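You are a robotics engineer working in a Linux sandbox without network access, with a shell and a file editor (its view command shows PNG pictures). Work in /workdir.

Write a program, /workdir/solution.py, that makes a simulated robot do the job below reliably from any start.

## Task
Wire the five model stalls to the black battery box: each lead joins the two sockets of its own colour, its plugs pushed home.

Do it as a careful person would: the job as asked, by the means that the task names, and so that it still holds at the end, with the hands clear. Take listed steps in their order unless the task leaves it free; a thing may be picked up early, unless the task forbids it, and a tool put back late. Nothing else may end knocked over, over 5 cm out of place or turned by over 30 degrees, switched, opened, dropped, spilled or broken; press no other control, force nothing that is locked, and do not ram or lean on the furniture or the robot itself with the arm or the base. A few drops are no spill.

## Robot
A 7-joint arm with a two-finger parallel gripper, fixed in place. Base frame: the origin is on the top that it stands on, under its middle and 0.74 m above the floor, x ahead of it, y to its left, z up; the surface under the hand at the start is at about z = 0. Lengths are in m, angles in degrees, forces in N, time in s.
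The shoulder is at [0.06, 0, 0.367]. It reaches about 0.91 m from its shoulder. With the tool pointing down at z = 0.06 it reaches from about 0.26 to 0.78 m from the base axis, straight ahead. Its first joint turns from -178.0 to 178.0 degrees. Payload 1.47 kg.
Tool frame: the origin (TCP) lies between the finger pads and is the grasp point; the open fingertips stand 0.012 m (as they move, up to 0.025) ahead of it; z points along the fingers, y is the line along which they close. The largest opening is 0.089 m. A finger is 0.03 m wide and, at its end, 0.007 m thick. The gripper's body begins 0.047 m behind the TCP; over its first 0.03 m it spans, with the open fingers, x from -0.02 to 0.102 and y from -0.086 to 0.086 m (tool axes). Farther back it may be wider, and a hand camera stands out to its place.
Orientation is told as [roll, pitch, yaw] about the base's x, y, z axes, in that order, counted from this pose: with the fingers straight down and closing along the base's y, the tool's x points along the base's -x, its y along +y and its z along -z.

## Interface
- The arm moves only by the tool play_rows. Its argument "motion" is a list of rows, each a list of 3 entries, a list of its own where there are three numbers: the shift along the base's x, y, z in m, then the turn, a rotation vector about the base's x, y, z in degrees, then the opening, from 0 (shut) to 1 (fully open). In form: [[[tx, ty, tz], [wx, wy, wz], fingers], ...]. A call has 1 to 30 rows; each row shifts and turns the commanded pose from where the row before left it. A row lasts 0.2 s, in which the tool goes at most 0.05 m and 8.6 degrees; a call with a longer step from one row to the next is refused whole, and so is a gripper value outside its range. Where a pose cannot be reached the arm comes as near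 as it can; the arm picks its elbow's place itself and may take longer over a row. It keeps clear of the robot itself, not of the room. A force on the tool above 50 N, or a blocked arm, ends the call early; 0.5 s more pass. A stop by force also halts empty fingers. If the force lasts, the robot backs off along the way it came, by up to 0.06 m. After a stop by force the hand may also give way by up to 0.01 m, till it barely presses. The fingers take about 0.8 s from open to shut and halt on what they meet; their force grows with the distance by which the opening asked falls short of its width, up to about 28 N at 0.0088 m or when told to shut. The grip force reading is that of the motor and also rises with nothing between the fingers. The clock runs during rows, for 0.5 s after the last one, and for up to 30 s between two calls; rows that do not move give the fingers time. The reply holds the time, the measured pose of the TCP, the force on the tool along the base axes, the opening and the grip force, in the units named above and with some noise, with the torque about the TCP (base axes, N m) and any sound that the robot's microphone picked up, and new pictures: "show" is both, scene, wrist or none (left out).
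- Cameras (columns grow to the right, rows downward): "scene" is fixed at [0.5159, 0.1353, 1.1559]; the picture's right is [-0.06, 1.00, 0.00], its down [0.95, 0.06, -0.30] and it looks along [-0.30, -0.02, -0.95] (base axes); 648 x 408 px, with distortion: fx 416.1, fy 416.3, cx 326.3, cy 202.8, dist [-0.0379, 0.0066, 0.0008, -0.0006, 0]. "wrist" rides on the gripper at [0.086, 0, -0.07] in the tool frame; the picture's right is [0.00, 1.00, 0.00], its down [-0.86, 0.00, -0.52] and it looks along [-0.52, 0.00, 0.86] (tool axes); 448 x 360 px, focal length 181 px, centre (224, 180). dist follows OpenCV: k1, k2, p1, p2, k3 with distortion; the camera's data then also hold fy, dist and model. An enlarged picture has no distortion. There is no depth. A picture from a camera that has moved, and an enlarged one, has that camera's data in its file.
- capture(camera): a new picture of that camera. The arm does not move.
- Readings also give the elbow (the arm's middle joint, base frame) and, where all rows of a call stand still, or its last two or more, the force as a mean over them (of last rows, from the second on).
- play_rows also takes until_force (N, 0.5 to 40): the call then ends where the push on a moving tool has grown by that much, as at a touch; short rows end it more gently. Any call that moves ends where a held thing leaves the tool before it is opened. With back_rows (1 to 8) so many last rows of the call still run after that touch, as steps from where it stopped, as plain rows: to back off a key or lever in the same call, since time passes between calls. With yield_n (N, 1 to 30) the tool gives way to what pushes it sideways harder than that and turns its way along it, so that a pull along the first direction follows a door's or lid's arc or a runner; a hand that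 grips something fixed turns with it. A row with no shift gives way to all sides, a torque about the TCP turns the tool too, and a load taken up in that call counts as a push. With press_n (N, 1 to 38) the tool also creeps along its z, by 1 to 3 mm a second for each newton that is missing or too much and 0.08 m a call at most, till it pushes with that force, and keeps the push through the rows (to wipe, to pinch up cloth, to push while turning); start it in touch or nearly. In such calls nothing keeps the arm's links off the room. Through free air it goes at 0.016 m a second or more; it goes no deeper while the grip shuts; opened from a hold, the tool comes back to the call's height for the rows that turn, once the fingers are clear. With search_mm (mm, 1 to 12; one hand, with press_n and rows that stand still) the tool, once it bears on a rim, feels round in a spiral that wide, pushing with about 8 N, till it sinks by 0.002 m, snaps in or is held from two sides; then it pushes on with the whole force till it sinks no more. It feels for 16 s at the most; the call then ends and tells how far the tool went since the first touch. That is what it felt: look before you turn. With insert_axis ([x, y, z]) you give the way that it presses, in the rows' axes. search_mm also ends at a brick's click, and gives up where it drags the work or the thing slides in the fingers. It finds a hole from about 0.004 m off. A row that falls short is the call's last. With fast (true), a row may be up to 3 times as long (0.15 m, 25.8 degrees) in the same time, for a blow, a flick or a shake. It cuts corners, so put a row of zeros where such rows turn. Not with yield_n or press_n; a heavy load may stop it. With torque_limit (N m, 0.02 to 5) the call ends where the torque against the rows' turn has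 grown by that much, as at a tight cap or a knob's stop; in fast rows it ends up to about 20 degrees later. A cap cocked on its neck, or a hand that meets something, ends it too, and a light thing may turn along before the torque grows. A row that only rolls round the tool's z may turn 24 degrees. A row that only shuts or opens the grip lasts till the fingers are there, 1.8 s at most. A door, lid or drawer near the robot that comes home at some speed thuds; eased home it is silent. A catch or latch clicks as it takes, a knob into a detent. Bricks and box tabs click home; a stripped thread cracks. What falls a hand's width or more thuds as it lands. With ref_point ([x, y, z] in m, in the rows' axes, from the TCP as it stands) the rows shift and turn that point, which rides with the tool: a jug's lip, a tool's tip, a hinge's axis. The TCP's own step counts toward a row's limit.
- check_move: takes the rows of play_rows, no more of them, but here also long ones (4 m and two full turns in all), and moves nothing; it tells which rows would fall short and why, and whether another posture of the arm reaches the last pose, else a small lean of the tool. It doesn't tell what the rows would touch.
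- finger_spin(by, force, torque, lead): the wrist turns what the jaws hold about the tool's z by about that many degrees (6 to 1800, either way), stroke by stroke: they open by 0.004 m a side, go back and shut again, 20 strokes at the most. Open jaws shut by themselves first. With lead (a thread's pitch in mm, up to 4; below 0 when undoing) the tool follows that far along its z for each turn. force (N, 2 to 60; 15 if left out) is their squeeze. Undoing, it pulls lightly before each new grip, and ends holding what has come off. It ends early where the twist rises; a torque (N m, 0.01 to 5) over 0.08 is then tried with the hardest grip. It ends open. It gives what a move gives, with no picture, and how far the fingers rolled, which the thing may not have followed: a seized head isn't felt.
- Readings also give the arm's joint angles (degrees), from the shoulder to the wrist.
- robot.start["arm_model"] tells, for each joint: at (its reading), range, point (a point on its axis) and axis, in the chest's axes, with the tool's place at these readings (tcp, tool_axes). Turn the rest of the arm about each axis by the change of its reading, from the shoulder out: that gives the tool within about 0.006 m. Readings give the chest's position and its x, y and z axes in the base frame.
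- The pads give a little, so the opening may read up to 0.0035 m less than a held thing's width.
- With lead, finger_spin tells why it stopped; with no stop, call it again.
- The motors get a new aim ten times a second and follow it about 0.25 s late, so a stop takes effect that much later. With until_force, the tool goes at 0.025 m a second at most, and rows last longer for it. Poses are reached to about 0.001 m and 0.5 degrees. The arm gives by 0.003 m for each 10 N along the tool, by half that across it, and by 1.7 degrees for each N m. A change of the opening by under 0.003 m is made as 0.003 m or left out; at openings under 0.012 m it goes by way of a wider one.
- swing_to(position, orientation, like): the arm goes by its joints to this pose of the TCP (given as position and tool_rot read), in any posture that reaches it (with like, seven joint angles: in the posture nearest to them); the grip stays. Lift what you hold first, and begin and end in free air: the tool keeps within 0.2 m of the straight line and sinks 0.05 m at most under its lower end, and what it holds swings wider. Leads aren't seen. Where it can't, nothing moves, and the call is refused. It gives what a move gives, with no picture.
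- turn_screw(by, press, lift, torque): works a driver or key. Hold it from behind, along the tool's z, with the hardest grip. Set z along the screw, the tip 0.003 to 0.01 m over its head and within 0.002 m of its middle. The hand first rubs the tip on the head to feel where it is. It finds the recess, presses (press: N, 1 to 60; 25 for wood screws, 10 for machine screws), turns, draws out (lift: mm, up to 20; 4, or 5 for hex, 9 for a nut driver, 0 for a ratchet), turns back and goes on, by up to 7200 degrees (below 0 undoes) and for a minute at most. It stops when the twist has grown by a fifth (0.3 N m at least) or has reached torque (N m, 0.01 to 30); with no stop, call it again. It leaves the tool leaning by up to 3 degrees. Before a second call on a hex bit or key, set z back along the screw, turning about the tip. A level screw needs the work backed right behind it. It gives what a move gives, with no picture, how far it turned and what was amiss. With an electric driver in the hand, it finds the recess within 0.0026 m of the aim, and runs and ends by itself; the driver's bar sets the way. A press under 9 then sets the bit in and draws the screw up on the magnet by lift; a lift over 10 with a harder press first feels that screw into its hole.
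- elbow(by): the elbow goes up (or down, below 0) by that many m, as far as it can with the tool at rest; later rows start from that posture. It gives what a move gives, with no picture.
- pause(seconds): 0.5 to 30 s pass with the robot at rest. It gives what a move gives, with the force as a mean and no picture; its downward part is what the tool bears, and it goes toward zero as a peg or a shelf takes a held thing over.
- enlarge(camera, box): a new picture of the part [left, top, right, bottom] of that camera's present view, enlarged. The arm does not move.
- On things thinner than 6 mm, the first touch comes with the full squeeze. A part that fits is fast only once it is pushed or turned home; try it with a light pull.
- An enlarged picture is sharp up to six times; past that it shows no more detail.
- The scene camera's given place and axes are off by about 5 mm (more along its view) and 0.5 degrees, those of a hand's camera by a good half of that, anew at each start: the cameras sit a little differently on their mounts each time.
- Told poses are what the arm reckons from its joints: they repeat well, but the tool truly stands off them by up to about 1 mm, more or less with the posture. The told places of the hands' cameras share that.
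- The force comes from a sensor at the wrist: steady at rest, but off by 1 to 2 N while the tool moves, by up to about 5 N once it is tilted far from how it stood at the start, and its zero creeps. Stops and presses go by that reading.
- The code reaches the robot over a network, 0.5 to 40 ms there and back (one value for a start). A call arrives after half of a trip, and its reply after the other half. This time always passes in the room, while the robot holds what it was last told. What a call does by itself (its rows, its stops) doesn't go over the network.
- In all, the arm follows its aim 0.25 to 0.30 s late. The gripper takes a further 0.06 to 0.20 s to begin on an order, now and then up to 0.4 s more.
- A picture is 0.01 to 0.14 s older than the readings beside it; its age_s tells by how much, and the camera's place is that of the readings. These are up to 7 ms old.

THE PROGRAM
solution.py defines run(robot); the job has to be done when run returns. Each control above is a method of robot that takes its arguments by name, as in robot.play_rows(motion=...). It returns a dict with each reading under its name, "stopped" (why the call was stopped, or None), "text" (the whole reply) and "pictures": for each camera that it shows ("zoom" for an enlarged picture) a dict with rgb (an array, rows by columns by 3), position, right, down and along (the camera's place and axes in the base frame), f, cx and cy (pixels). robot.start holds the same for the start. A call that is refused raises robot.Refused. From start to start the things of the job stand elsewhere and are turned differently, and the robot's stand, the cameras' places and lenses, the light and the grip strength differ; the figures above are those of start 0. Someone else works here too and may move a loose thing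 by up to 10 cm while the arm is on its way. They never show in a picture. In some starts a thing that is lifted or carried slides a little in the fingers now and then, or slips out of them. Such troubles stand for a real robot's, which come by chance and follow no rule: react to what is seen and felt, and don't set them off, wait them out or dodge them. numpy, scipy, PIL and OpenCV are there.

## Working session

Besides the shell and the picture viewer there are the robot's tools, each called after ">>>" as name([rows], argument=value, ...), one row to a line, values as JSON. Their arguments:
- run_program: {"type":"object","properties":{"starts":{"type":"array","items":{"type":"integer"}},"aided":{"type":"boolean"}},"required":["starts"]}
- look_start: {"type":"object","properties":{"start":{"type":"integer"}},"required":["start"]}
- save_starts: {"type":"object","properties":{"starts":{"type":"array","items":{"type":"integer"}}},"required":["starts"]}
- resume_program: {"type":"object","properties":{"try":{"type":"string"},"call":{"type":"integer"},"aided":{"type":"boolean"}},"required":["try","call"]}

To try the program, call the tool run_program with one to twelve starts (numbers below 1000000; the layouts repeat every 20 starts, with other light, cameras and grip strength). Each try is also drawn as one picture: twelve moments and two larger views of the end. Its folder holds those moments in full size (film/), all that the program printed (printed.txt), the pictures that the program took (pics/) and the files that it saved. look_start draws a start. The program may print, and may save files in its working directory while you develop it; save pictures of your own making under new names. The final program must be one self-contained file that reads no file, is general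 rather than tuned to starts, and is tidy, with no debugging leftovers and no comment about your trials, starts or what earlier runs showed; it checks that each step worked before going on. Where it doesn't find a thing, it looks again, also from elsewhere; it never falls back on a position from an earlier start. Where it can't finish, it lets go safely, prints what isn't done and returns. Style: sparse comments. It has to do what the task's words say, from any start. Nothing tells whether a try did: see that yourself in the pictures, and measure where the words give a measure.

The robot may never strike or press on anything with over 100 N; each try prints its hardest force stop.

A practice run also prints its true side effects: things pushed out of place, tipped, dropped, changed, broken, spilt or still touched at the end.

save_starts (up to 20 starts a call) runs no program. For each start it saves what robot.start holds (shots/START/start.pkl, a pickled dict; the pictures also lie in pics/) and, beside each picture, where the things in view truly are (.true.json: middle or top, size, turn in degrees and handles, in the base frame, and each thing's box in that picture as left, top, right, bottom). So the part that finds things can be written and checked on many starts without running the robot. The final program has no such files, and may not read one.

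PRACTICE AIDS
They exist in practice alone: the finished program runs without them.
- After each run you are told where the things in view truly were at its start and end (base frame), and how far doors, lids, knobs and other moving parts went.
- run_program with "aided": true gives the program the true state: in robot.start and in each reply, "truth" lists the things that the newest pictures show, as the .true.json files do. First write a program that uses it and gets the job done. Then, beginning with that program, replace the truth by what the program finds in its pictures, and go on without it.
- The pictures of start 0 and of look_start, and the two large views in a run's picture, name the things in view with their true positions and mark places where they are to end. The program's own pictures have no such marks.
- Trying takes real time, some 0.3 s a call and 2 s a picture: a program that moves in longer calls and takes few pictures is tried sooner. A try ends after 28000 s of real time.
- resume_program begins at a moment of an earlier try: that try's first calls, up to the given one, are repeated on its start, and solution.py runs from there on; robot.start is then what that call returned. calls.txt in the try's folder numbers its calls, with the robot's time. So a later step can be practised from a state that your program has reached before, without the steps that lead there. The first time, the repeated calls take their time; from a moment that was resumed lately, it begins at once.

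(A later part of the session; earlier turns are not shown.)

```bash
cd /workdir && cat src/kin.py src/arm.py src/push.py src/dev.py
```

```text
from collections import namedtuple

import numpy as np
import cv2
from scipy.optimize import least_squares, linear_sum_assignment
from scipy.spatial.transform import Rotation

UP = np.array([0.0, 0.0, 1.0])
FLAT = np.array([1.0, 1.0, 0.0])
SHOULDER = np.array([0.06, 0.0, 0.367])
TOOL_DOWN = np.diag([-1.0, 1.0, -1.0])
POLE = np.array([-0.10, 0.168])


def unit(v):
    return v / np.linalg.norm(v, axis=-1, keepdims=True)


def heading(deg):
    a = np.radians(deg)
    return np.stack([np.cos(a), np.sin(a), np.zeros_like(a)], -1)


def bearing(v):
    return np.degrees(np.arctan2(v[..., 1], v[..., 0]))


def wrap(deg):
    return (deg + 180.0) % 360.0 - 180.0


def lifted(place, z):
    place = np.array(place)
    place[..., 2] = np.maximum(place[..., 2], z)
    return place


def tool_axes(side, lean):
    """Hand with its camera toward the bearing `side`, the fingers swung that way by `lean`."""
    angles = np.stack(np.broadcast_arrays(lean, side - 180.0), -1)
    turns = Rotation.from_euler("yz", angles.reshape(-1, 2), degrees=True).as_matrix() @ TOOL_DOWN
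    return turns.reshape(angles.shape[:-1] + (3, 3))


def side_and_lean(turn):
    side = bearing(np.cross(UP, turn[:, 1]))
    return side, np.degrees(np.arctan2(turn[:, 2] @ heading(side), -turn[2, 2]))


class Kinematics:
    def __init__(self, start):
        model = start["arm_model"]
        chest = np.array(start["chest position"])
        self.zero = np.radians(model["at"])
        self.low, self.high = np.radians(model["range"]).T
        self.points = np.array(model["point"]) + chest
        self.axes = unit(np.array(model["axis"]))
        self.tcp = np.array(model["tcp"]) + chest
        self.tool = np.array(model["tool_axes"]).T
        self.skew = np.array([np.cross(np.eye(3), a) for a in self.axes])

    def forward(self, q):
        n = len(q)
        rot, shift = np.tile(np.eye(3), (n, 1, 1)), np.zeros((n, 3))
        points, axes = np.empty((n, 7, 3)), np.empty((n, 7, 3))
        for j in range(7):
            points[:, j] = rot @ self.points[j] + shift
            axes[:, j] = rot @ self.axes[j]
            a = (q[:, j] - self.zero[j])[:, None, None]
            k = self.skew[j]
            rot = rot @ (np.eye(3) + np.sin(a) * k + (1 - np.cos(a)) * (k @ k))
            shift = points[:, j] - rot @ self.points[j]
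        return rot @ self.tcp + shift, rot @ self.tool, points, axes

    def follow(self, q, places, turns, rounds, settle=0.0):
        """Joints near q that reach the poses, and by how much they miss."""
        for k in range(rounds + 1):
            tcp, rot, points, axes = self.forward(q)
            twist = Rotation.from_matrix(turns @ rot.transpose(0, 2, 1)).as_rotvec()
            error = np.hstack([places - tcp, 0.2 * twist])
            if k == rounds:
                return q, np.linalg.norm(error, axis=1)
            jac = np.concatenate([np.cross(axes, tcp[:, None] - points), 0.2 * axes], 2)
            room = np.minimum(q - self.low, self.high - q)
            drift = 0.5 * np.sign(self.low + self.high - 2 * q) * np.clip(0.15 - room, 0, None)
            drift[:, 2] -= settle * q[:, 2] * (k < rounds - 3)
            weighted = np.clip(room / 0.1, 0.05, 1.0)[:, :, None] * jac
            gram = jac.transpose(0, 2, 1) @ weighted + 2e-5 * np.eye(6)
            rest = error - np.einsum("nji,nj->ni", jac, drift)
            step = (weighted @ np.linalg.solve(gram, rest[:, :, None]))[:, :, 0] + drift
            step /= np.maximum(1.0, np.abs(step).max(1, keepdims=True) / 0.3)
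            q = np.clip(q + step, self.low + 0.01, self.high - 0.01)

    def postures(self, places, turns):
        """Elbow-up postures for each pose, with the last joint wound three ways, and their costs."""
        wrist = places - 0.25 * turns[:, :, 2]
        out = bearing(wrist - self.points[0])
        last = wrap(out - bearing(np.cross(UP, turns[:, :, 1])))
        seeds = np.tile([0.0, 20.0, 0.0, 130.0, 0.0, 60.0, 0.0], (3, len(places), 1))
        seeds[:, :, 0] = out
        seeds[:, :, 6] = np.clip([last, last - 360.0, last + 360.0], -160, 160)
        q, miss = self.follow(np.radians(seeds.reshape(-1, 7)), np.tile(places, (3, 1)),
                              np.tile(turns, (3, 1, 1)), 30, settle=0.15)
        return q.reshape(3, -1, 7), np.where(miss < 0.001, self.strain(q), np.inf).reshape(3, -1)

    def track(self, q, places, turns):
        """Follows several ways at once (steps by ways); gives the last joints and the worst cost of each."""
        q, cost = np.tile(q, (places.shape[1], 1)), 0.0
        for place, turn in zip(places, turns):
            q, miss = self.follow(q, place, turn, 6, settle=0.1)
            cost = np.maximum(cost, np.where(miss < 0.002, self.strain(q), np.inf))
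        return q, cost

    def strain(self, q):
        """How awkward a posture is: elbow out or near the pole, joints folded, stretched or near their ends."""
        deg, joints = np.degrees(q), self.forward(q)[2]
        across = unit(np.cross(joints[:, 4] - joints[:, 0], UP))
        elbow_out = np.einsum("ni,ni->n", joints[:, 3] - joints[:, 0], across)
        to_pole = np.linalg.norm(joints[:, 2:, :2] - POLE, axis=2).min(1)
        excess = [np.abs(elbow_out) / 0.18, np.abs(deg[:, 4]) / 120, (deg[:, 3] - 150) / 12, (22 - deg[:, 5]) / 15,
                  (np.abs(deg[:, 6]) - 160) / 15, (0.15 - to_pole) / 0.02]
        self.parts = np.clip(excess, 0, None) ** 2  # DEV
        return np.sum(np.clip(excess, 0, None) ** 2, 0)


class Stuck(Exception):
    """A step did not go as it should."""


class Arm:
    """Keeps the commanded pose and turns poses into rows."""

    def __init__(self, robot):
        self.robot = robot
        self.kin = Kinematics(robot.start)
        self.grip, self.heard = 1.0, ""
        self.note(robot.start)
        self.rebase()

    def note(self, reply):
        self.state = reply
        self.q = np.radians(reply["joint angles"])
        self.tcp = np.array(reply["position"])
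        self.axes = Rotation.from_euler("xyz", reply["tool_rot"], degrees=True).as_matrix() @ TOOL_DOWN
        self.opening = reply["opening"]
        self.heard += str(reply.get("heard") or "")
        return reply

    def rebase(self):
        self.place, self.turn = self.tcp.copy(), self.axes.copy()

    def rows(self, poses, step, swing):
        rows = []
        place, turn = self.place, self.turn
        for next_place, next_turn in poses:
            shift = next_place - place
            twist = Rotation.from_matrix(next_turn @ turn.T).as_rotvec(degrees=True)
            n = int(max(1, np.ceil(np.linalg.norm(shift) / step), np.ceil(np.linalg.norm(twist) / swing)))
            rows += [[(shift / n).tolist(), (twist / n).tolist(), self.grip]] * n
            place, turn = next_place, next_turn
        return rows

    def in_reach(self, poses):
        try:
            return not self.robot.check_move(motion=self.rows(poses, 1.0, 90.0)).get("would fall short")
        except self.robot.Refused:
            return False

    def play(self, poses, step=0.035, **options):
        """Runs through the poses; true if the last one was reached without a stop."""
        rows = self.rows(poses, step, 7.0)
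        for k in range(0, len(rows), 30):
            if self.note(self.robot.play_rows(motion=rows[k:k + 30], **options))["stopped"]:
                self.rebase()
                return False
        self.place, self.turn = np.array(poses[-1][0]), poses[-1][1]
        off = Rotation.from_matrix(self.turn @ self.axes.T).magnitude()
        if np.linalg.norm(self.place - self.tcp) > 0.008 or off > 0.05:
            self.rebase()
            return False
        return True

    def feel_along(self, poses, force=3.5):
        """Goes slowly through the poses; false where something keeps holding the hand back."""
        for pose in poses:
            stops = []
            while not self.play([pose], until_force=force):
                if len(stops) > 2 or any(np.linalg.norm(self.tcp - stop) < 0.012 for stop in stops):
                    return False
                stops.append(self.tcp)
        return True

    def line(self, place, turn=None, **options):
        return self.play([(np.asarray(place, float), self.turn if turn is None else turn)], **options)

    def nudge(self, shift):
        """One short row, however far a load bends the arm aside."""
        self.place = self.place + shift
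        if self.note(self.robot.play_rows(motion=[[shift.tolist(), [0, 0, 0], self.grip]]))["stopped"]:
            self.rebase()

    def still(self, rows=1):
        return self.note(self.robot.play_rows(motion=[[[0, 0, 0], [0, 0, 0], self.grip]] * rows))

    def set_width(self, width):
        """The opening for the rows to come."""
        self.grip = float(np.clip(width / 0.0887, 0.0, 1.0))

    def fingers(self, width):
        self.set_width(width)
        return self.still()["opening"]

    def swing(self, place, turn, q):
        angles = Rotation.from_matrix(turn @ TOOL_DOWN).as_euler("xyz", degrees=True)
        try:
            self.note(self.robot.swing_to(position=place.tolist(), orientation=angles.tolist(),
                                          like=np.degrees(q).tolist()))
        except self.robot.Refused:
            return False
        self.rebase()
        if self.state["stopped"] or np.linalg.norm(self.tcp - place) > 0.004:
            return False
        self.place, self.turn = place.copy(), turn
        return True


class Push:
    """Feels for a socket with the pin of a held plug and pushes the plug home.

    With the hand at `touch`, the pin's tip should be in the socket's mouth.
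    """

    def __init__(self, arm, touch):
        self.arm, self.touch, self.spot = arm, touch, touch
        self.unloaded = np.array(arm.still(2)["ft_force"])
        self.peak = 13.0
        arm.heard = ""

    def force(self):
        return np.array(self.arm.state["ft_force"]) - self.unloaded

    def snapped(self):
        return "snap" in self.arm.heard

    def press(self, most, feeling=False):
        """Steps down till the push is `most` or the plug is home; when `feeling`, false if the pin met a face."""
        arm, loads = self.arm, []
        outward, floor = unit((self.spot - SHOULDER) * FLAT), min(self.touch[2], arm.tcp[2]) - 0.0135
        for _ in range(24):
            force, z = self.force(), arm.tcp[2]
            push, snapped = force[2], self.snapped()
            solid = any(push - less > 4 and higher - z < 0.0001 * (push - less) for less, higher in loads)
            if push > (self.peak if snapped else most) or z < floor or solid and (push > 12 if snapped else feeling):
                break
            self.peak = self.peak if snapped else max(self.peak, push)
            shift = -0.0015 * UP
            if push > 1.5:
                loads.append((push, z))
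                # Under load the arm bends outward, which would tilt the plug and jam it.
                shift += FLAT * (0.5 * (self.spot - arm.tcp) + 0.0003 * (force - outward))
            arm.nudge(shift)
        log('press', ((self.spot - self.touch)[:2] * 1000).round(1), ' '.join(f'{p:.0f}@{(h - self.touch[2]) * 1000:.1f}' for p, h in loads + [(push, z)]), arm.heard)  # DEV
        return snapped or bool(loads) and z >= floor and loads[0][1] - z > (0.003 if solid else 0.0012)

    def find(self):
        """Dabs with the pin, each time where the hole is likeliest to be, till it sinks in."""
        arm, offsets = self.arm, grid((-0.006, -0.006), (0.0061, 0.0061), 0.0002, 0.0)
        along, across = offsets @ heading(side_and_lean(arm.turn)[0]), offsets @ arm.turn[:, 1]
        untried, levels = np.ones_like(along), []
        for _ in range(10):
            # A plug's place is least sure along the camera's line of sight, and the first touch tells of that.
            level = max(levels, default=0.0)
            belief = untried * np.exp(-((along - 0.8 * level) / 0.0025) ** 2 - (across / 0.0014) ** 2)
            self.spot = self.touch + offsets.reshape(-1, 3)[ring_mean(belief, 0, 5.5).argmax()]
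            over = self.spot + (level + 0.002) * UP
            arm.play([(lifted(arm.tcp, over[2]), arm.turn)] * 2 + [(over, arm.turn)], step=0.005)
            if self.press(12.0, feeling=True):
                return True
            levels.append(arm.tcp[2] - self.touch[2])
            if max(levels) < -0.007 or arm.opening < HELD:
                break
            untried *= 1 - 0.9 * ramp(np.linalg.norm(self.touch + offsets - self.spot, axis=2), 0.0015, 0.0008)
        return False

    def regrip(self, deepest):
        """Takes a new, hard grip on the plug while it stands in its hole, with the hand no lower than `deepest`."""
        arm = self.arm
        arm.nudge(arm.tcp + 0.0005 * UP - arm.place)
        arm.fingers(0.0155)
        arm.line(np.array([*arm.place[:2], max(deepest, arm.tcp[2] - 0.004)]), step=0.004)
        arm.fingers(0.0)
        self.spot = arm.tcp
        log('NOTE regrip', arm.state['finger_force'], arm.opening)  # DEV

    def home(self, room):
        """True if the plug snapped in; `room` is how much deeper than planned the hand may go."""
        if not self.find():
            return False
        for n, most in enumerate((26.0, 29.0, 32.0)):
            if self.snapped() or self.arm.opening < HELD:
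                break
            if n or self.arm.state["finger_force"] < 22:
                self.regrip(self.touch[2] - 0.004 - room)
            self.press(most)
        return self.snapped()


import pickle, time
np.set_printoptions(precision=4, suppress=True, linewidth=220, legacy='1.25') if np.__version__ >= '2' else np.set_printoptions(precision=4, suppress=True, linewidth=220)
TRUTH = {'now': [], 'n': 0, 'call': 0}
def log(*a):
    with open('log.txt', 'a') as f:
        print(*a, file=f)
def true_plugs(colour):
    out = []
    for t in TRUTH['now']:
        if t['name'] == colour + ' plug':
            tilt = np.radians(t['tilt']); ax = -np.cos(tilt) * UP + np.sin(tilt) * heading(t['yaw'] - 90.0)
            out.append((np.array(t['centre']) + 0.001 * ax, ax))
    return out
def plug_error(colour, p):
    T = true_plugs(colour)
    if not T: return ''
    c, ax = min(T, key=lambda t: np.linalg.norm(t[0] - p.centre))
    return f'err{((p.centre - c) * 1000).round(1)}mm {np.degrees(np.arccos(np.clip(abs(ax @ p.axis), -1, 1))):.0f}deg'
def model_error(pose):
    for t in TRUTH['now']:
        if t['name'].startswith('model'):
            return f"merr{((pose[:2] - t['centre'][:2]) * 1000).round(1)} {np.degrees(pose[2]) - t['yaw'] - 90:.1f} at {t['centre'][:2]}"
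    return ''
def log_hold(job, colour, prior, near, ns, far, fs):
    a = job.arm; h = job.hold; f = lambda h: f"({h.centre[0]*1000:.1f},{h.centre[1]*1000:.1f},{h.centre[2]*1000:.1f},{h.angle:.0f})"
    T = [t for t in TRUTH['now'] if t['name'] == colour + ' plug']; tr = ''
    side, lean = side_and_lean(a.axes)
    if T:
        t = min(T, key=lambda t: np.linalg.norm(np.array(t['centre']) - a.tcp))
        ang = min([t['tilt'] - lean, -t['tilt'] - lean], key=lambda x: abs(x - h.angle))
        c = (np.array(t['centre']) - a.tcp) @ a.axes + 0.001 * pin_axis(ang)
        d = (h.centre + TIP * pin_axis(h.angle) - c - TIP * pin_axis(ang)) * 1000
        tr = f"true{f(Hold(c, ang))} tiperr {np.hypot(d[0], d[2]):.1f} da {h.angle - ang:.0f}"
    log('  HELD', f(h), 'far' if h is far else 'near' if h is near else 'prior', f'{ns:.2f} {fs:.2f}', tr, 'prior', f(prior), 'near', f(near), 'far', f(far), 'lean', round(lean), 'side', round(side), 'pic', TRUTH['n'] - 1)
def seat_truth(job, colour, k):
    a = job.arm
    view = job.view(a.tcp + a.axes @ job.hold.centre, 3.3)
    h, s = fit_hold(view, job.hold, 0.006, 6, False)
    est = (a.tcp + a.axes @ h.centre)[2] - job.holes()[k][2] - 0.013
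    d = [np.array(t['centre']) - job.holes()[k] for t in TRUTH['now'] if t['name'] == colour + ' plug']
    d = min(d, key=lambda x: np.linalg.norm(x[:2])) if d else None
    return f"vis {est * 1000:.1f}/{s:.2f} true " + ('?' if d is None else f"{(d[2] - 0.014) * 1000:.0f}" if np.linalg.norm(d[:2]) < 0.005 else 'OUT') + f" pic {TRUTH['n'] - 1}"
def final_log(job):
    T = [t for t in TRUTH['now'] if t['name'].endswith(' plug')]
    out = []
    for c in COLOURS:
        for k in job.sockets[c]:
            h = job.holes()[k]; d = [np.array(t['centre']) - h for t in T if t['name'].startswith(c)]
            d = min(d, key=lambda x: np.linalg.norm(x[:2])) if d else None
            out.append(f"{c}{k}:" + ('?' if d is None else f"{(d[2] - 0.014) * 1000:.0f}" if np.linalg.norm(d[:2]) < 0.005 else 'OUT'))
    log('FINAL', *out, 'cpu', round(time.process_time()))
class Spy:
    def __init__(self, robot):
        self.r = robot; self.start = self.last = robot.start; self.Refused = robot.Refused
    def __getattr__(self, name):
        def call(**kw):
            TRUTH['call'] += 1
            try:
                d = getattr(self.r, name)(**kw)
            except self.Refused as e:
                log('  #', TRUTH['call'], name, 'REFUSED', str(e)[:200]); raise
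            if name == 'check_move':
                if d.get('would fall short'): log('  # check', str(d.get('would fall short'))[:200])
            elif name in ('capture', 'enlarge'):
                pic = dict(list(d['pictures'].values())[0]); TRUTH['now'] = d.get('truth') or []
                e = self.last; pic.update(tcp=np.array(e['position']), R=Rotation.from_euler('xyz', e['tool_rot'], degrees=True).as_matrix() @ TOOL_DOWN, opening=e['opening'], truth=d.get('truth'))
                pickle.dump(pic, open(f"v{TRUTH['n']:03d}.pkl", 'wb')); log('  # pic', TRUTH['n']); TRUTH['n'] += 1
            else:
                self.last = d
                opts = {k: v for k, v in kw.items() if k in ('until_force', 'press_n')}
                log('  #', TRUTH['call'], name[:5], opts or '', d['time'], d['position'], np.round(d['joint angles']).astype(int), d['opening'], d['ft_force'], 'g', d.get('finger_force'), d.get('heard') or '', (d['stopped'] or '')[:90])
            return d
        return call
```

```bash
cd /workdir && cat src/see.py src/world.py
```

```text
COLOURS = ("white", "red", "yellow", "green", "blue")
LENS = np.array([0.086, 0.0, -0.07])


def ramp(x, zero, one):
    return np.clip((x - zero) / (one - zero), 0.0, 1.0)


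def corners(x, y, z):
    return np.array([[a, b, c] for a in x for b in y for c in z])


def disc(radius, size=None):
    n = int(np.ceil(size or radius))
    r = np.hypot(*np.mgrid[-n:n + 1, -n:n + 1])
    return np.float32(np.clip(radius + 0.5 - r, 0, 1))


def ring_mean(image, inner, outer):
    kernel = disc(outer) - (disc(inner, outer) if inner else 0)
    return cv2.filter2D(image, -1, kernel / kernel.sum(), borderType=cv2.BORDER_CONSTANT)


def tints_of(rgb, scale):
    """How much each pixel looks like each lead colour, from 0 to 1; `scale` is in pixels per metre."""
    rgb = cv2.GaussianBlur(np.float32(rgb) / 255, (0, 0), 0.6)
    red, green, blue = cv2.split(rgb)
    hue, sat, val = cv2.split(cv2.cvtColor(rgb, cv2.COLOR_RGB2HSV))
    hue = (hue + 60) % 360 - 60
    lit = ramp(val * sat, 0.06, 0.12)
    # Overexposed wood turns yellow and then white, but unlike a plug's highlight it does so over a wide area.
    clipped = ramp(green, 0.94, 0.98)
    glare = ramp(cv2.blur(clipped, (int(0.07 * scale) + 1,) * 2), 0.18, 0.28)
    pale = ramp(red, 0.96, 0.99) * ramp(blue - 0.6 * green, 0, 0.06)
    washed = ramp(green, 0.975, 0.995) * pale * (1 - glare) * ramp(blue, 0.94, 0.9)
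    yellow = lit * ramp(hue + 30 * (sat - 0.4), 43, 49) * ramp(hue, 85, 72) * ramp(sat, 0.2, 0.3)
    tints = {
        "white": ramp(sat, 0.27, 0.15) * ramp(val, 0.45, 0.58) * (1 - glare * clipped * ramp(blue, 0.97, 0.92)),
        "red": lit * ramp(hue - 20 * (sat - 0.6), 11, 6) * ramp(hue, -30, -20)
        * ramp(sat + 0.15 * ramp(val, 0.75, 0.9), 0.33, 0.45),
        "yellow": np.maximum(yellow * (1 - pale), washed),
        "green": lit * ramp(hue, 72, 90) * ramp(hue, 152, 142) * ramp(sat, 0.15, 0.25),
        "blue": lit * ramp(hue, 195, 207) * ramp(hue, 255, 242) * ramp(sat, 0.22, 0.36),
    }
    # A face that shines is pale, but keeps a rim of its colour.
    shine, face = ramp(val, 0.7, 0.8) * ramp(sat, 0.36, 0.3), np.ones((int(0.0055 * scale) * 2 + 1,) * 2)
    for colour in COLOURS[1:]:
        enclosed = shine * cv2.morphologyEx(tints[colour], cv2.MORPH_CLOSE, face)
        tints[colour] = np.maximum(tints[colour], enclosed)
        tints["white"] *= 1 - enclosed
    return tints


def finger_boxes(opening):
    """Boxes (x, y, z ranges in the tool frame) that hold the finger on the +y side."""
    half = opening / 2
    tip = 0.025 - 0.013 * (opening / 0.089) ** 2
    return [((-0.0155, 0.0155), (half, half + 0.0075), (tip - 0.046, tip)),
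            ((-0.009, 0.009), (half, half + 0.0145), (tip - 0.046, tip - 0.008)),
            ((-0.013, 0.013), (half, half + 0.026), (tip - 0.06, tip - 0.038)),
            ((-0.012, 0.012), (half, 0.062 + 0.27 * opening), (tip - 0.09, tip - 0.06))]


class View:
    """A picture of the hand camera, with the camera's place corrected by `mount` and its colours by `cast`."""

    def __init__(self, picture, tcp, tool, opening, mount, cast=(1, 1, 1)):
        self.raw = picture["rgb"]
        self.tcp, self.tool, self.opening = tcp, tool, opening
        self.told_origin = np.array(picture["position"], float)
        self.told_axes = np.column_stack([picture[k] for k in ("right", "down", "along")])
        self.f = picture["f"]
        self.centre = np.array([picture["cx"], picture["cy"]]) - 0.5
        self.set_mount(mount)
        self.clear = self.clear_of_hand()
        self.set_cast(cast)

    def set_cast(self, cast):
        # Overexposed parts show no cast, so the correction fades out toward full brightness.
        self.rgb = np.uint8(np.dstack([np.interp(self.raw[..., k], [0, 205, 255], [0.5, min(205 / c, 245), 255.5])
                                       for k, c in enumerate(cast)]))
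        self.tints = {c: t * self.clear for c, t in tints_of(self.rgb, self.f / max(self.origin[2], 0.14)).items()}

    def set_mount(self, mount):
        self.origin = self.told_origin + self.told_axes @ mount[:3]
        self.axes = self.told_axes @ Rotation.from_rotvec(mount[3:]).as_matrix()

    def depth(self, points):
        return (points - self.origin) @ self.axes[:, 2]

    def project(self, points):
        d = (points - self.origin) @ self.axes
        return self.centre + self.f * d[..., :2] / np.maximum(d[..., 2:], 0.004)

    def ray(self, pixel):
        d = (np.asarray(pixel, float) - self.centre) / self.f
        return unit(d @ self.axes[:, :2].T + self.axes[:, 2])

    def on_level(self, pixel, z):
        ray = self.ray(pixel)
        return self.origin + ray * (z - self.origin[2]) / ray[..., 2:]

    def sample(self, image, points):
        pixel = np.float32(self.project(points))
        shape = pixel.shape[:-1]
        pixel = pixel.reshape(1, -1, 2) if len(shape) != 2 else pixel
        return cv2.remap(image, pixel[..., 0], pixel[..., 1], cv2.INTER_LINEAR).reshape(shape + image.shape[2:])

    def clear_of_hand(self):
        clear = np.ones(self.raw.shape[:2], np.float32)
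        boxes = [corners(*b) * [1, s, 1] for b in finger_boxes(self.opening) for s in (-1, 1)]
        for box in boxes + [corners((-0.03, 0.028), (-0.058, 0.058), (-0.075, -0.044))]:
            pixel = np.clip(self.project(self.tcp + box @ self.tool.T), -5000, 5000)
            cv2.fillConvexPoly(clear, cv2.convexHull(np.int32(pixel)), 0.0)
        return clear


def grid(low, high, cell, z):
    x, y = np.meshgrid(np.arange(low[0], high[0], cell), np.arange(low[1], high[1], cell), indexing="ij")
    return np.dstack([x, y, np.full_like(x, z)])


def plan_view(views, layer, points):
    """Mean of a layer of the views at the points, over the views that show each point."""
    total = sum(v.sample((layer(v).T * v.clear.T).T, points) for v in views)
    seen = sum(v.sample(v.clear, points) for v in views)
    return (total.T / np.maximum(seen, 0.5).T).T


# The model in its own frame: x from the battery box to the stalls, y along the rows.
SLOTS = np.arange(-2, 3)
BOX_HOLES = np.array([[-0.070, 0.052 * k, 0.042] for k in SLOTS])
STALL_HOLES = np.array([[0.010, 0.064 * k, 0.028] for k in SLOTS])
HOLES = np.vstack([BOX_HOLES, STALL_HOLES])
ROOFS = np.array([[0.073, 0.064 * k, 0.075] for k in SLOTS])


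def placed(points, pose):
    c, s = np.cos(pose[2]), np.sin(pose[2])
    return points @ np.array([[c, s, 0], [-s, c, 0], [0, 0, 1]]) + [pose[0], pose[1], 0.0]


def unplaced(points, pose):
    return placed(points - [pose[0], pose[1], 0.0], (0.0, 0.0, -pose[2]))


def find_model(views, sockets=None, last=None):
    """Rough pose of the model from its coloured rings, blocks and roofs; how well it fits, and the last pose."""
    low, high, cell, border = np.array([-0.05, -0.6]), np.array([0.7, 0.7]), 0.003, 60
    yaws = np.radians(np.arange(-60, 60, 1.5))
    if last is not None:
        low, high, yaws = last[:2] - 0.3, last[:2] + 0.3, last[2] + yaws
    parts = []
    for spots, first, inner, outer, rim in ((BOX_HOLES, 0, 0.006, 0.012, 0.024), (STALL_HOLES, 5, 0, 0.014, 0.03),
                                            (ROOFS, 5, 0, 0.025, 0.05)):
        points = grid(low, high, cell, spots[0, 2])
        answers = []
        for colour in COLOURS:
            tint = plan_view(views, lambda v: v.tints[colour], points)
            answer = ring_mean(tint, inner / cell, outer / cell) - ring_mean(tint, 1.35 * outer / cell, rim / cell)
            answers.append(np.pad(np.clip(answer, 0, 0.7), border))
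        if sockets:
            parts += [(spots[sockets[c][first > 0] - first], answer) for c, answer in zip(COLOURS, answers)]
        else:
            parts += zip(spots, [np.max(answers, 0)] * 5)
    rows, cols = points.shape[:2]
    scores = np.zeros((len(yaws), rows, cols), np.float32)
    for score, yaw in zip(scores, yaws):
        for spot, answer in parts:
            i, j = np.int32(np.round(placed(spot, (0, 0, yaw))[:2] / cell)) + border
            score += answer[i:i + rows, j:j + cols] / len(parts)
    k, i, j = np.unravel_index(scores.argmax(), scores.shape)
    stays = scores[len(yaws) // 2, rows // 2 - 1:rows // 2 + 2, cols // 2 - 1:cols // 2 + 2].max()
    return np.array([*points[i, j, :2], yaws[k]]), scores.max(), stays


def cast_of(views, pose):
    """The light's colour, as red, green and blue over green, from the black top of the battery box."""
    points = placed(corners((-0.088, -0.052), np.linspace(-0.12, 0.12, 30), [0.042]), pose)
    samples = np.vstack([v.sample(np.float32(v.raw) + 1, points)[v.sample(v.clear, points) > 0.9] for v in views])
    return np.median(samples / samples[:, 1:2], 0) / [1.03, 1, 1]


def find_hole(view, place, on_box, reach):
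    """The socket's centre, on the level of `place` and within `reach` of it, or None."""
    cell = 0.0004
    span = (0.017 if on_box else 0.009) / cell
    n = int(np.ceil(span)) + int(reach / cell)
    points = grid((-n, -n), (n + 1, n + 1), 1, 0) * cell + place
    rgb = view.sample(np.float32(view.rgb), points)
    if on_box:
        feature = rgb.max(2)
        pattern = disc(0.012 / cell, span) - disc(0.0063 / cell, span)
    else:
        middle = rgb[n - 25:n + 26, n - 25:n + 26].reshape(-1, 3)
        feature = np.minimum(np.linalg.norm(rgb - np.median(middle, 0), axis=2), 70).astype(np.float32)
        pattern = disc(0.0037 / cell, span)
    match = cv2.matchTemplate(feature, pattern, cv2.TM_CCOEFF_NORMED)
    i, j = np.unravel_index(match.argmax(), match.shape)
    if match[i, j] < 0.6 or not (0 < i < len(match) - 1 and 0 < j < len(match) - 1):
        return None
    fine = [(a - c) / (2 * (a - 2 * b + c) - 1e-9) for a, b, c in (match[i - 1:i + 2, j], match[i, j - 1:j + 2])]
    found = place + cell * np.array([i + fine[0] - len(match) // 2, j + fine[1] - len(match) // 2, 0])
    around = found + span * cell * heading(np.arange(0, 360, 45))
    return found if view.sample(view.clear, around).min() > 0.5 else None


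def sight_holes(views, pose, reach, skip=()):
    sights = []
    for view in views:
        for k, place in enumerate(placed(HOLES, pose)):
            found = None if k in skip else find_hole(view, place, k < 5, reach)
            if found is not None:
                sights.append((view, k, view.project(found)))
    return sights


def misses(sights, holes):
    return np.array([(v.project(holes[k]) - pixel) * v.depth(holes[k]) / v.f for v, k, pixel in sights])


BOARD = 0.014
STAND = [(corners((-0.2, 0.133), (-0.14, 0.215), [0]), 0.10), (corners((-0.15, -0.05), (0.118, 0.218), [0]), 2.0),
         ([0.06, 0, 0] + 0.067 * heading(np.arange(0.0, 360.0, 20.0)), 2.0)]
BASE = ((-0.105, 0.105), (-0.165, 0.165), 0.016)
PARTS = ([((-0.095, -0.045), (-0.135, 0.135), 0.042)]
         + [((x - 0.016, x + 0.016), (y - 0.016, y + 0.016), z) for x, y, z in STALL_HOLES]
         + [((x, 0.10), (-0.157, 0.157), 0.0712 + 0.215 * (x - 0.044)) for x in np.arange(0.044, 0.1, 0.01)])


def skin(box, step, margin=0.0):
    """Points on the faces of a box that is grown by the margin."""
    ticks = [np.linspace(a - margin, b + margin, int(np.ceil((b - a + 2 * margin) / step)) + 1) for a, b in box]
    points = corners(*ticks)
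    return points[(np.isclose(points, points[0]) | np.isclose(points, points[-1])).any(1)]


def hand_points(opening):
    """Points on the fingers and, with some room to spare, on the hand and the wrist, in the tool frame."""
    fingers = np.vstack([skin(box, 0.0055) for box in finger_boxes(opening)])
    lens_axes = np.array([[-0.86, 0, -0.52], [0, 1, 0], [-0.52, 0, 0.86]])
    camera = LENS + skin(((-0.0125, 0.0145), (-0.0125, 0.0125), (-0.031, -0.003)), 0.007, 0.004) @ lens_axes
    stalk = np.linspace([0.09, 0, -0.095], [0.037, 0, -0.125], 8)
    rim = heading(np.arange(0.0, 360.0, 12.0))
    wrist = [r * rim + [0, 0, z] for r, z in ((0.052, -0.145), (0.054, -0.17), (0.056, -0.2), (0.084, -0.225),
                                               (0.094, -0.26), (0.084, -0.3))]
    return np.vstack([fingers, fingers * [1, -1, 1], camera, stalk, *wrist,
                      skin(((-0.023, 0.023), (-0.052, 0.052), (-0.077, -0.047)), 0.008, 0.003),
                      skin(((-0.038, 0.038), (-0.052, 0.052), (-0.145, -0.077)), 0.011, 0.003),
                      skin(((-0.056, -0.033), (-0.025, 0.025), (-0.125, -0.084)), 0.01, 0.003)])


class Terrain:
    """Heights of what stands on the table: `hard` must not be touched, `soft` is better avoided."""

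    LOW, HIGH, CELL, STEP = np.array([-0.3, -0.9]), np.array([0.9, 0.9]), 0.002, 0.006

    def __init__(self, views, model_pose):
        points = grid(self.LOW, self.HIGH, self.STEP, BOARD)
        hue, sat, _ = cv2.split(cv2.cvtColor(plan_view(views, lambda v: np.float32(v.rgb) / 255, points),
                                             cv2.COLOR_RGB2HSV))
        near = np.linalg.norm(points[..., :2] - model_pose[:2], axis=2) < 0.6
        self.table_hue = np.percentile(hue[near & (sat > 0.3) & (hue > 5) & (hue < 45)], 30)
        local = np.abs(unplaced(points, model_pose))
        on_model = (local[..., 0] < BASE[0][1]) & (local[..., 1] < BASE[1][1])
        beside = near & ~on_model & (local[..., 0] < 0.24)
        self.boards = self.rectangles(beside & (hue > self.table_hue + 5.5) & (hue < 62) & (sat > 0.2), self.STEP)
        self.unseen = np.full(hue.shape, 0.3, np.float32)
        self.unseen[(local[..., 0] < 0.15) & (local[..., 1] < 0.21)] = 0
        self.unseen[(points[..., 0] < 0.16) & (np.abs(points[..., 1] - 0.0375) < 0.21)] = 0
        for board in self.boards:
            cv2.fillConvexPoly(self.unseen, np.int32(np.round((board - self.LOW) / self.STEP)[:, ::-1]), 0.0)
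        self.carve(views)
        self.build(model_pose, [], [])

    def carve(self, views):
        """Takes from the clutter all the room through which the views show bare wood."""
        points = grid(self.LOW, self.HIGH, self.STEP, 0.0)
        bare = [self.wood(v) for v in views]
        for z in np.arange(0.2, -0.001, -0.01):
            points[..., 2] = z
            self.unseen[(np.max([v.sample(b, points) for v, b in zip(views, bare)], 0) > 0.7) & (self.unseen > z)] = z
        clutter = cv2.morphologyEx(self.unseen, cv2.MORPH_OPEN, np.ones((4, 4)))
        beyond = (clutter > 0) & (points[..., 0] > 0.5)
        clutter[int(np.percentile(beyond.argmax(0)[np.abs(points[0, :, 1]) < 0.4], 70)):] = 2.0
        shape = np.int32(np.round((self.HIGH - self.LOW) / self.CELL))
        self.clutter = cv2.resize(cv2.dilate(clutter, np.ones((3, 3))), tuple(shape[::-1]))

    def wood(self, view):
        """Where a view shows the bare table or a bare board."""
        hue, sat, val = cv2.split(cv2.cvtColor(np.float32(view.rgb) / 255, cv2.COLOR_RGB2HSV))
        most = np.full(hue.shape, self.table_hue + 6, np.float32)
        for board in self.boards:
            outline = np.c_[board + 0.015 * unit(board - board.mean(0)), np.full(4, BOARD)]
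            cv2.fillConvexPoly(most, np.int32(np.clip(view.project(outline), -5000, 5000)), 70.0)
        return view.clear * ((hue > self.table_hue - 9) & (hue < most) & (sat > 0.25) & (val > 0.15))

    def rectangles(self, mask, step):
        mask = cv2.morphologyEx(np.uint8(mask), cv2.MORPH_OPEN, np.ones((2, 2)))
        mask = cv2.morphologyEx(mask, cv2.MORPH_CLOSE, np.ones((7, 7)))
        mask = cv2.morphologyEx(mask, cv2.MORPH_OPEN, np.ones((9, 9)))
        found = []
        for contour in cv2.findContours(mask, cv2.RETR_EXTERNAL, cv2.CHAIN_APPROX_NONE)[0]:
            middle, size, angle = cv2.minAreaRect(contour)
            if 0.1 < min(size) * step and max(size) * step < 0.4:
                found.append(self.LOW + step * cv2.boxPoints((middle, np.add(size, 1), angle))[:, ::-1])
        return found

    def raise_to(self, heights, outline, z):
        mask = np.zeros(heights.shape, np.uint8)
        cv2.fillConvexPoly(mask, cv2.convexHull(np.int32(16 * (outline[:, 1::-1] - self.LOW[::-1]) / self.CELL)),
                           1, shift=4)
        np.maximum(heights, z, out=heights, where=mask > 0)

    def build(self, model_pose, seated, loose):
        """Draws the maps anew, with the sockets that hold a plug and the loose plugs."""
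        self.ground = np.zeros_like(self.clutter)
        for board in self.boards:
            self.raise_to(self.ground, board, BOARD)
        self.raise_to(self.ground, placed(corners(*BASE[:2], [0]), model_pose), BASE[2])
        things = self.clutter.copy()
        for outline, z in STAND:
            self.raise_to(things, outline, z)
        for x, y, z in PARTS:
            self.raise_to(things, placed(corners(x, y, [0]), model_pose), z)
        for plug in loose:
            body = plug.centre + BODY @ plug_frame(plug.axis)
            self.raise_to(things, body, body[:, 2].max())
        cords = np.zeros_like(things)
        square = corners((-1, 1), (-1, 1), [0])
        for hole in placed(HOLES[list(seated)], model_pose):
            self.raise_to(things, hole + 0.0075 * square, hole[2] + 0.039)
            self.raise_to(cords, hole + 0.02 * square, hole[2] + 0.08)
        self.hard = np.maximum(self.ground, things)
        wide = cv2.dilate(things, np.uint8(disc(3.5) > 0.5))
        self.soft = np.maximum(cords, np.where(wide > 0, wide + 0.005, 0))

    def at(self, heights, points):
        index = np.int32((points[..., :2] - self.LOW) / self.CELL + 0.5)
        index = np.clip(index, 0, np.array(heights.shape) - 1)
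        return heights[index[..., 0], index[..., 1]]

    def hides(self, eye, points):
        rays = points + np.linspace(0.06, 0.8, 25)[:, None, None] * (eye - points)
        return (self.at(self.hard, rays) > rays[..., 2]).any(0)

    def sink(self, cloud, place, turn):
        """How deep the hand would stand in the hard map, and how much of it in the soft one."""
        points = place + cloud @ turn.T
        return ((self.at(self.hard, points) - points[:, 2]).max(),
                np.clip(self.at(self.soft, points) - points[:, 2], 0, 0.02).sum())
```

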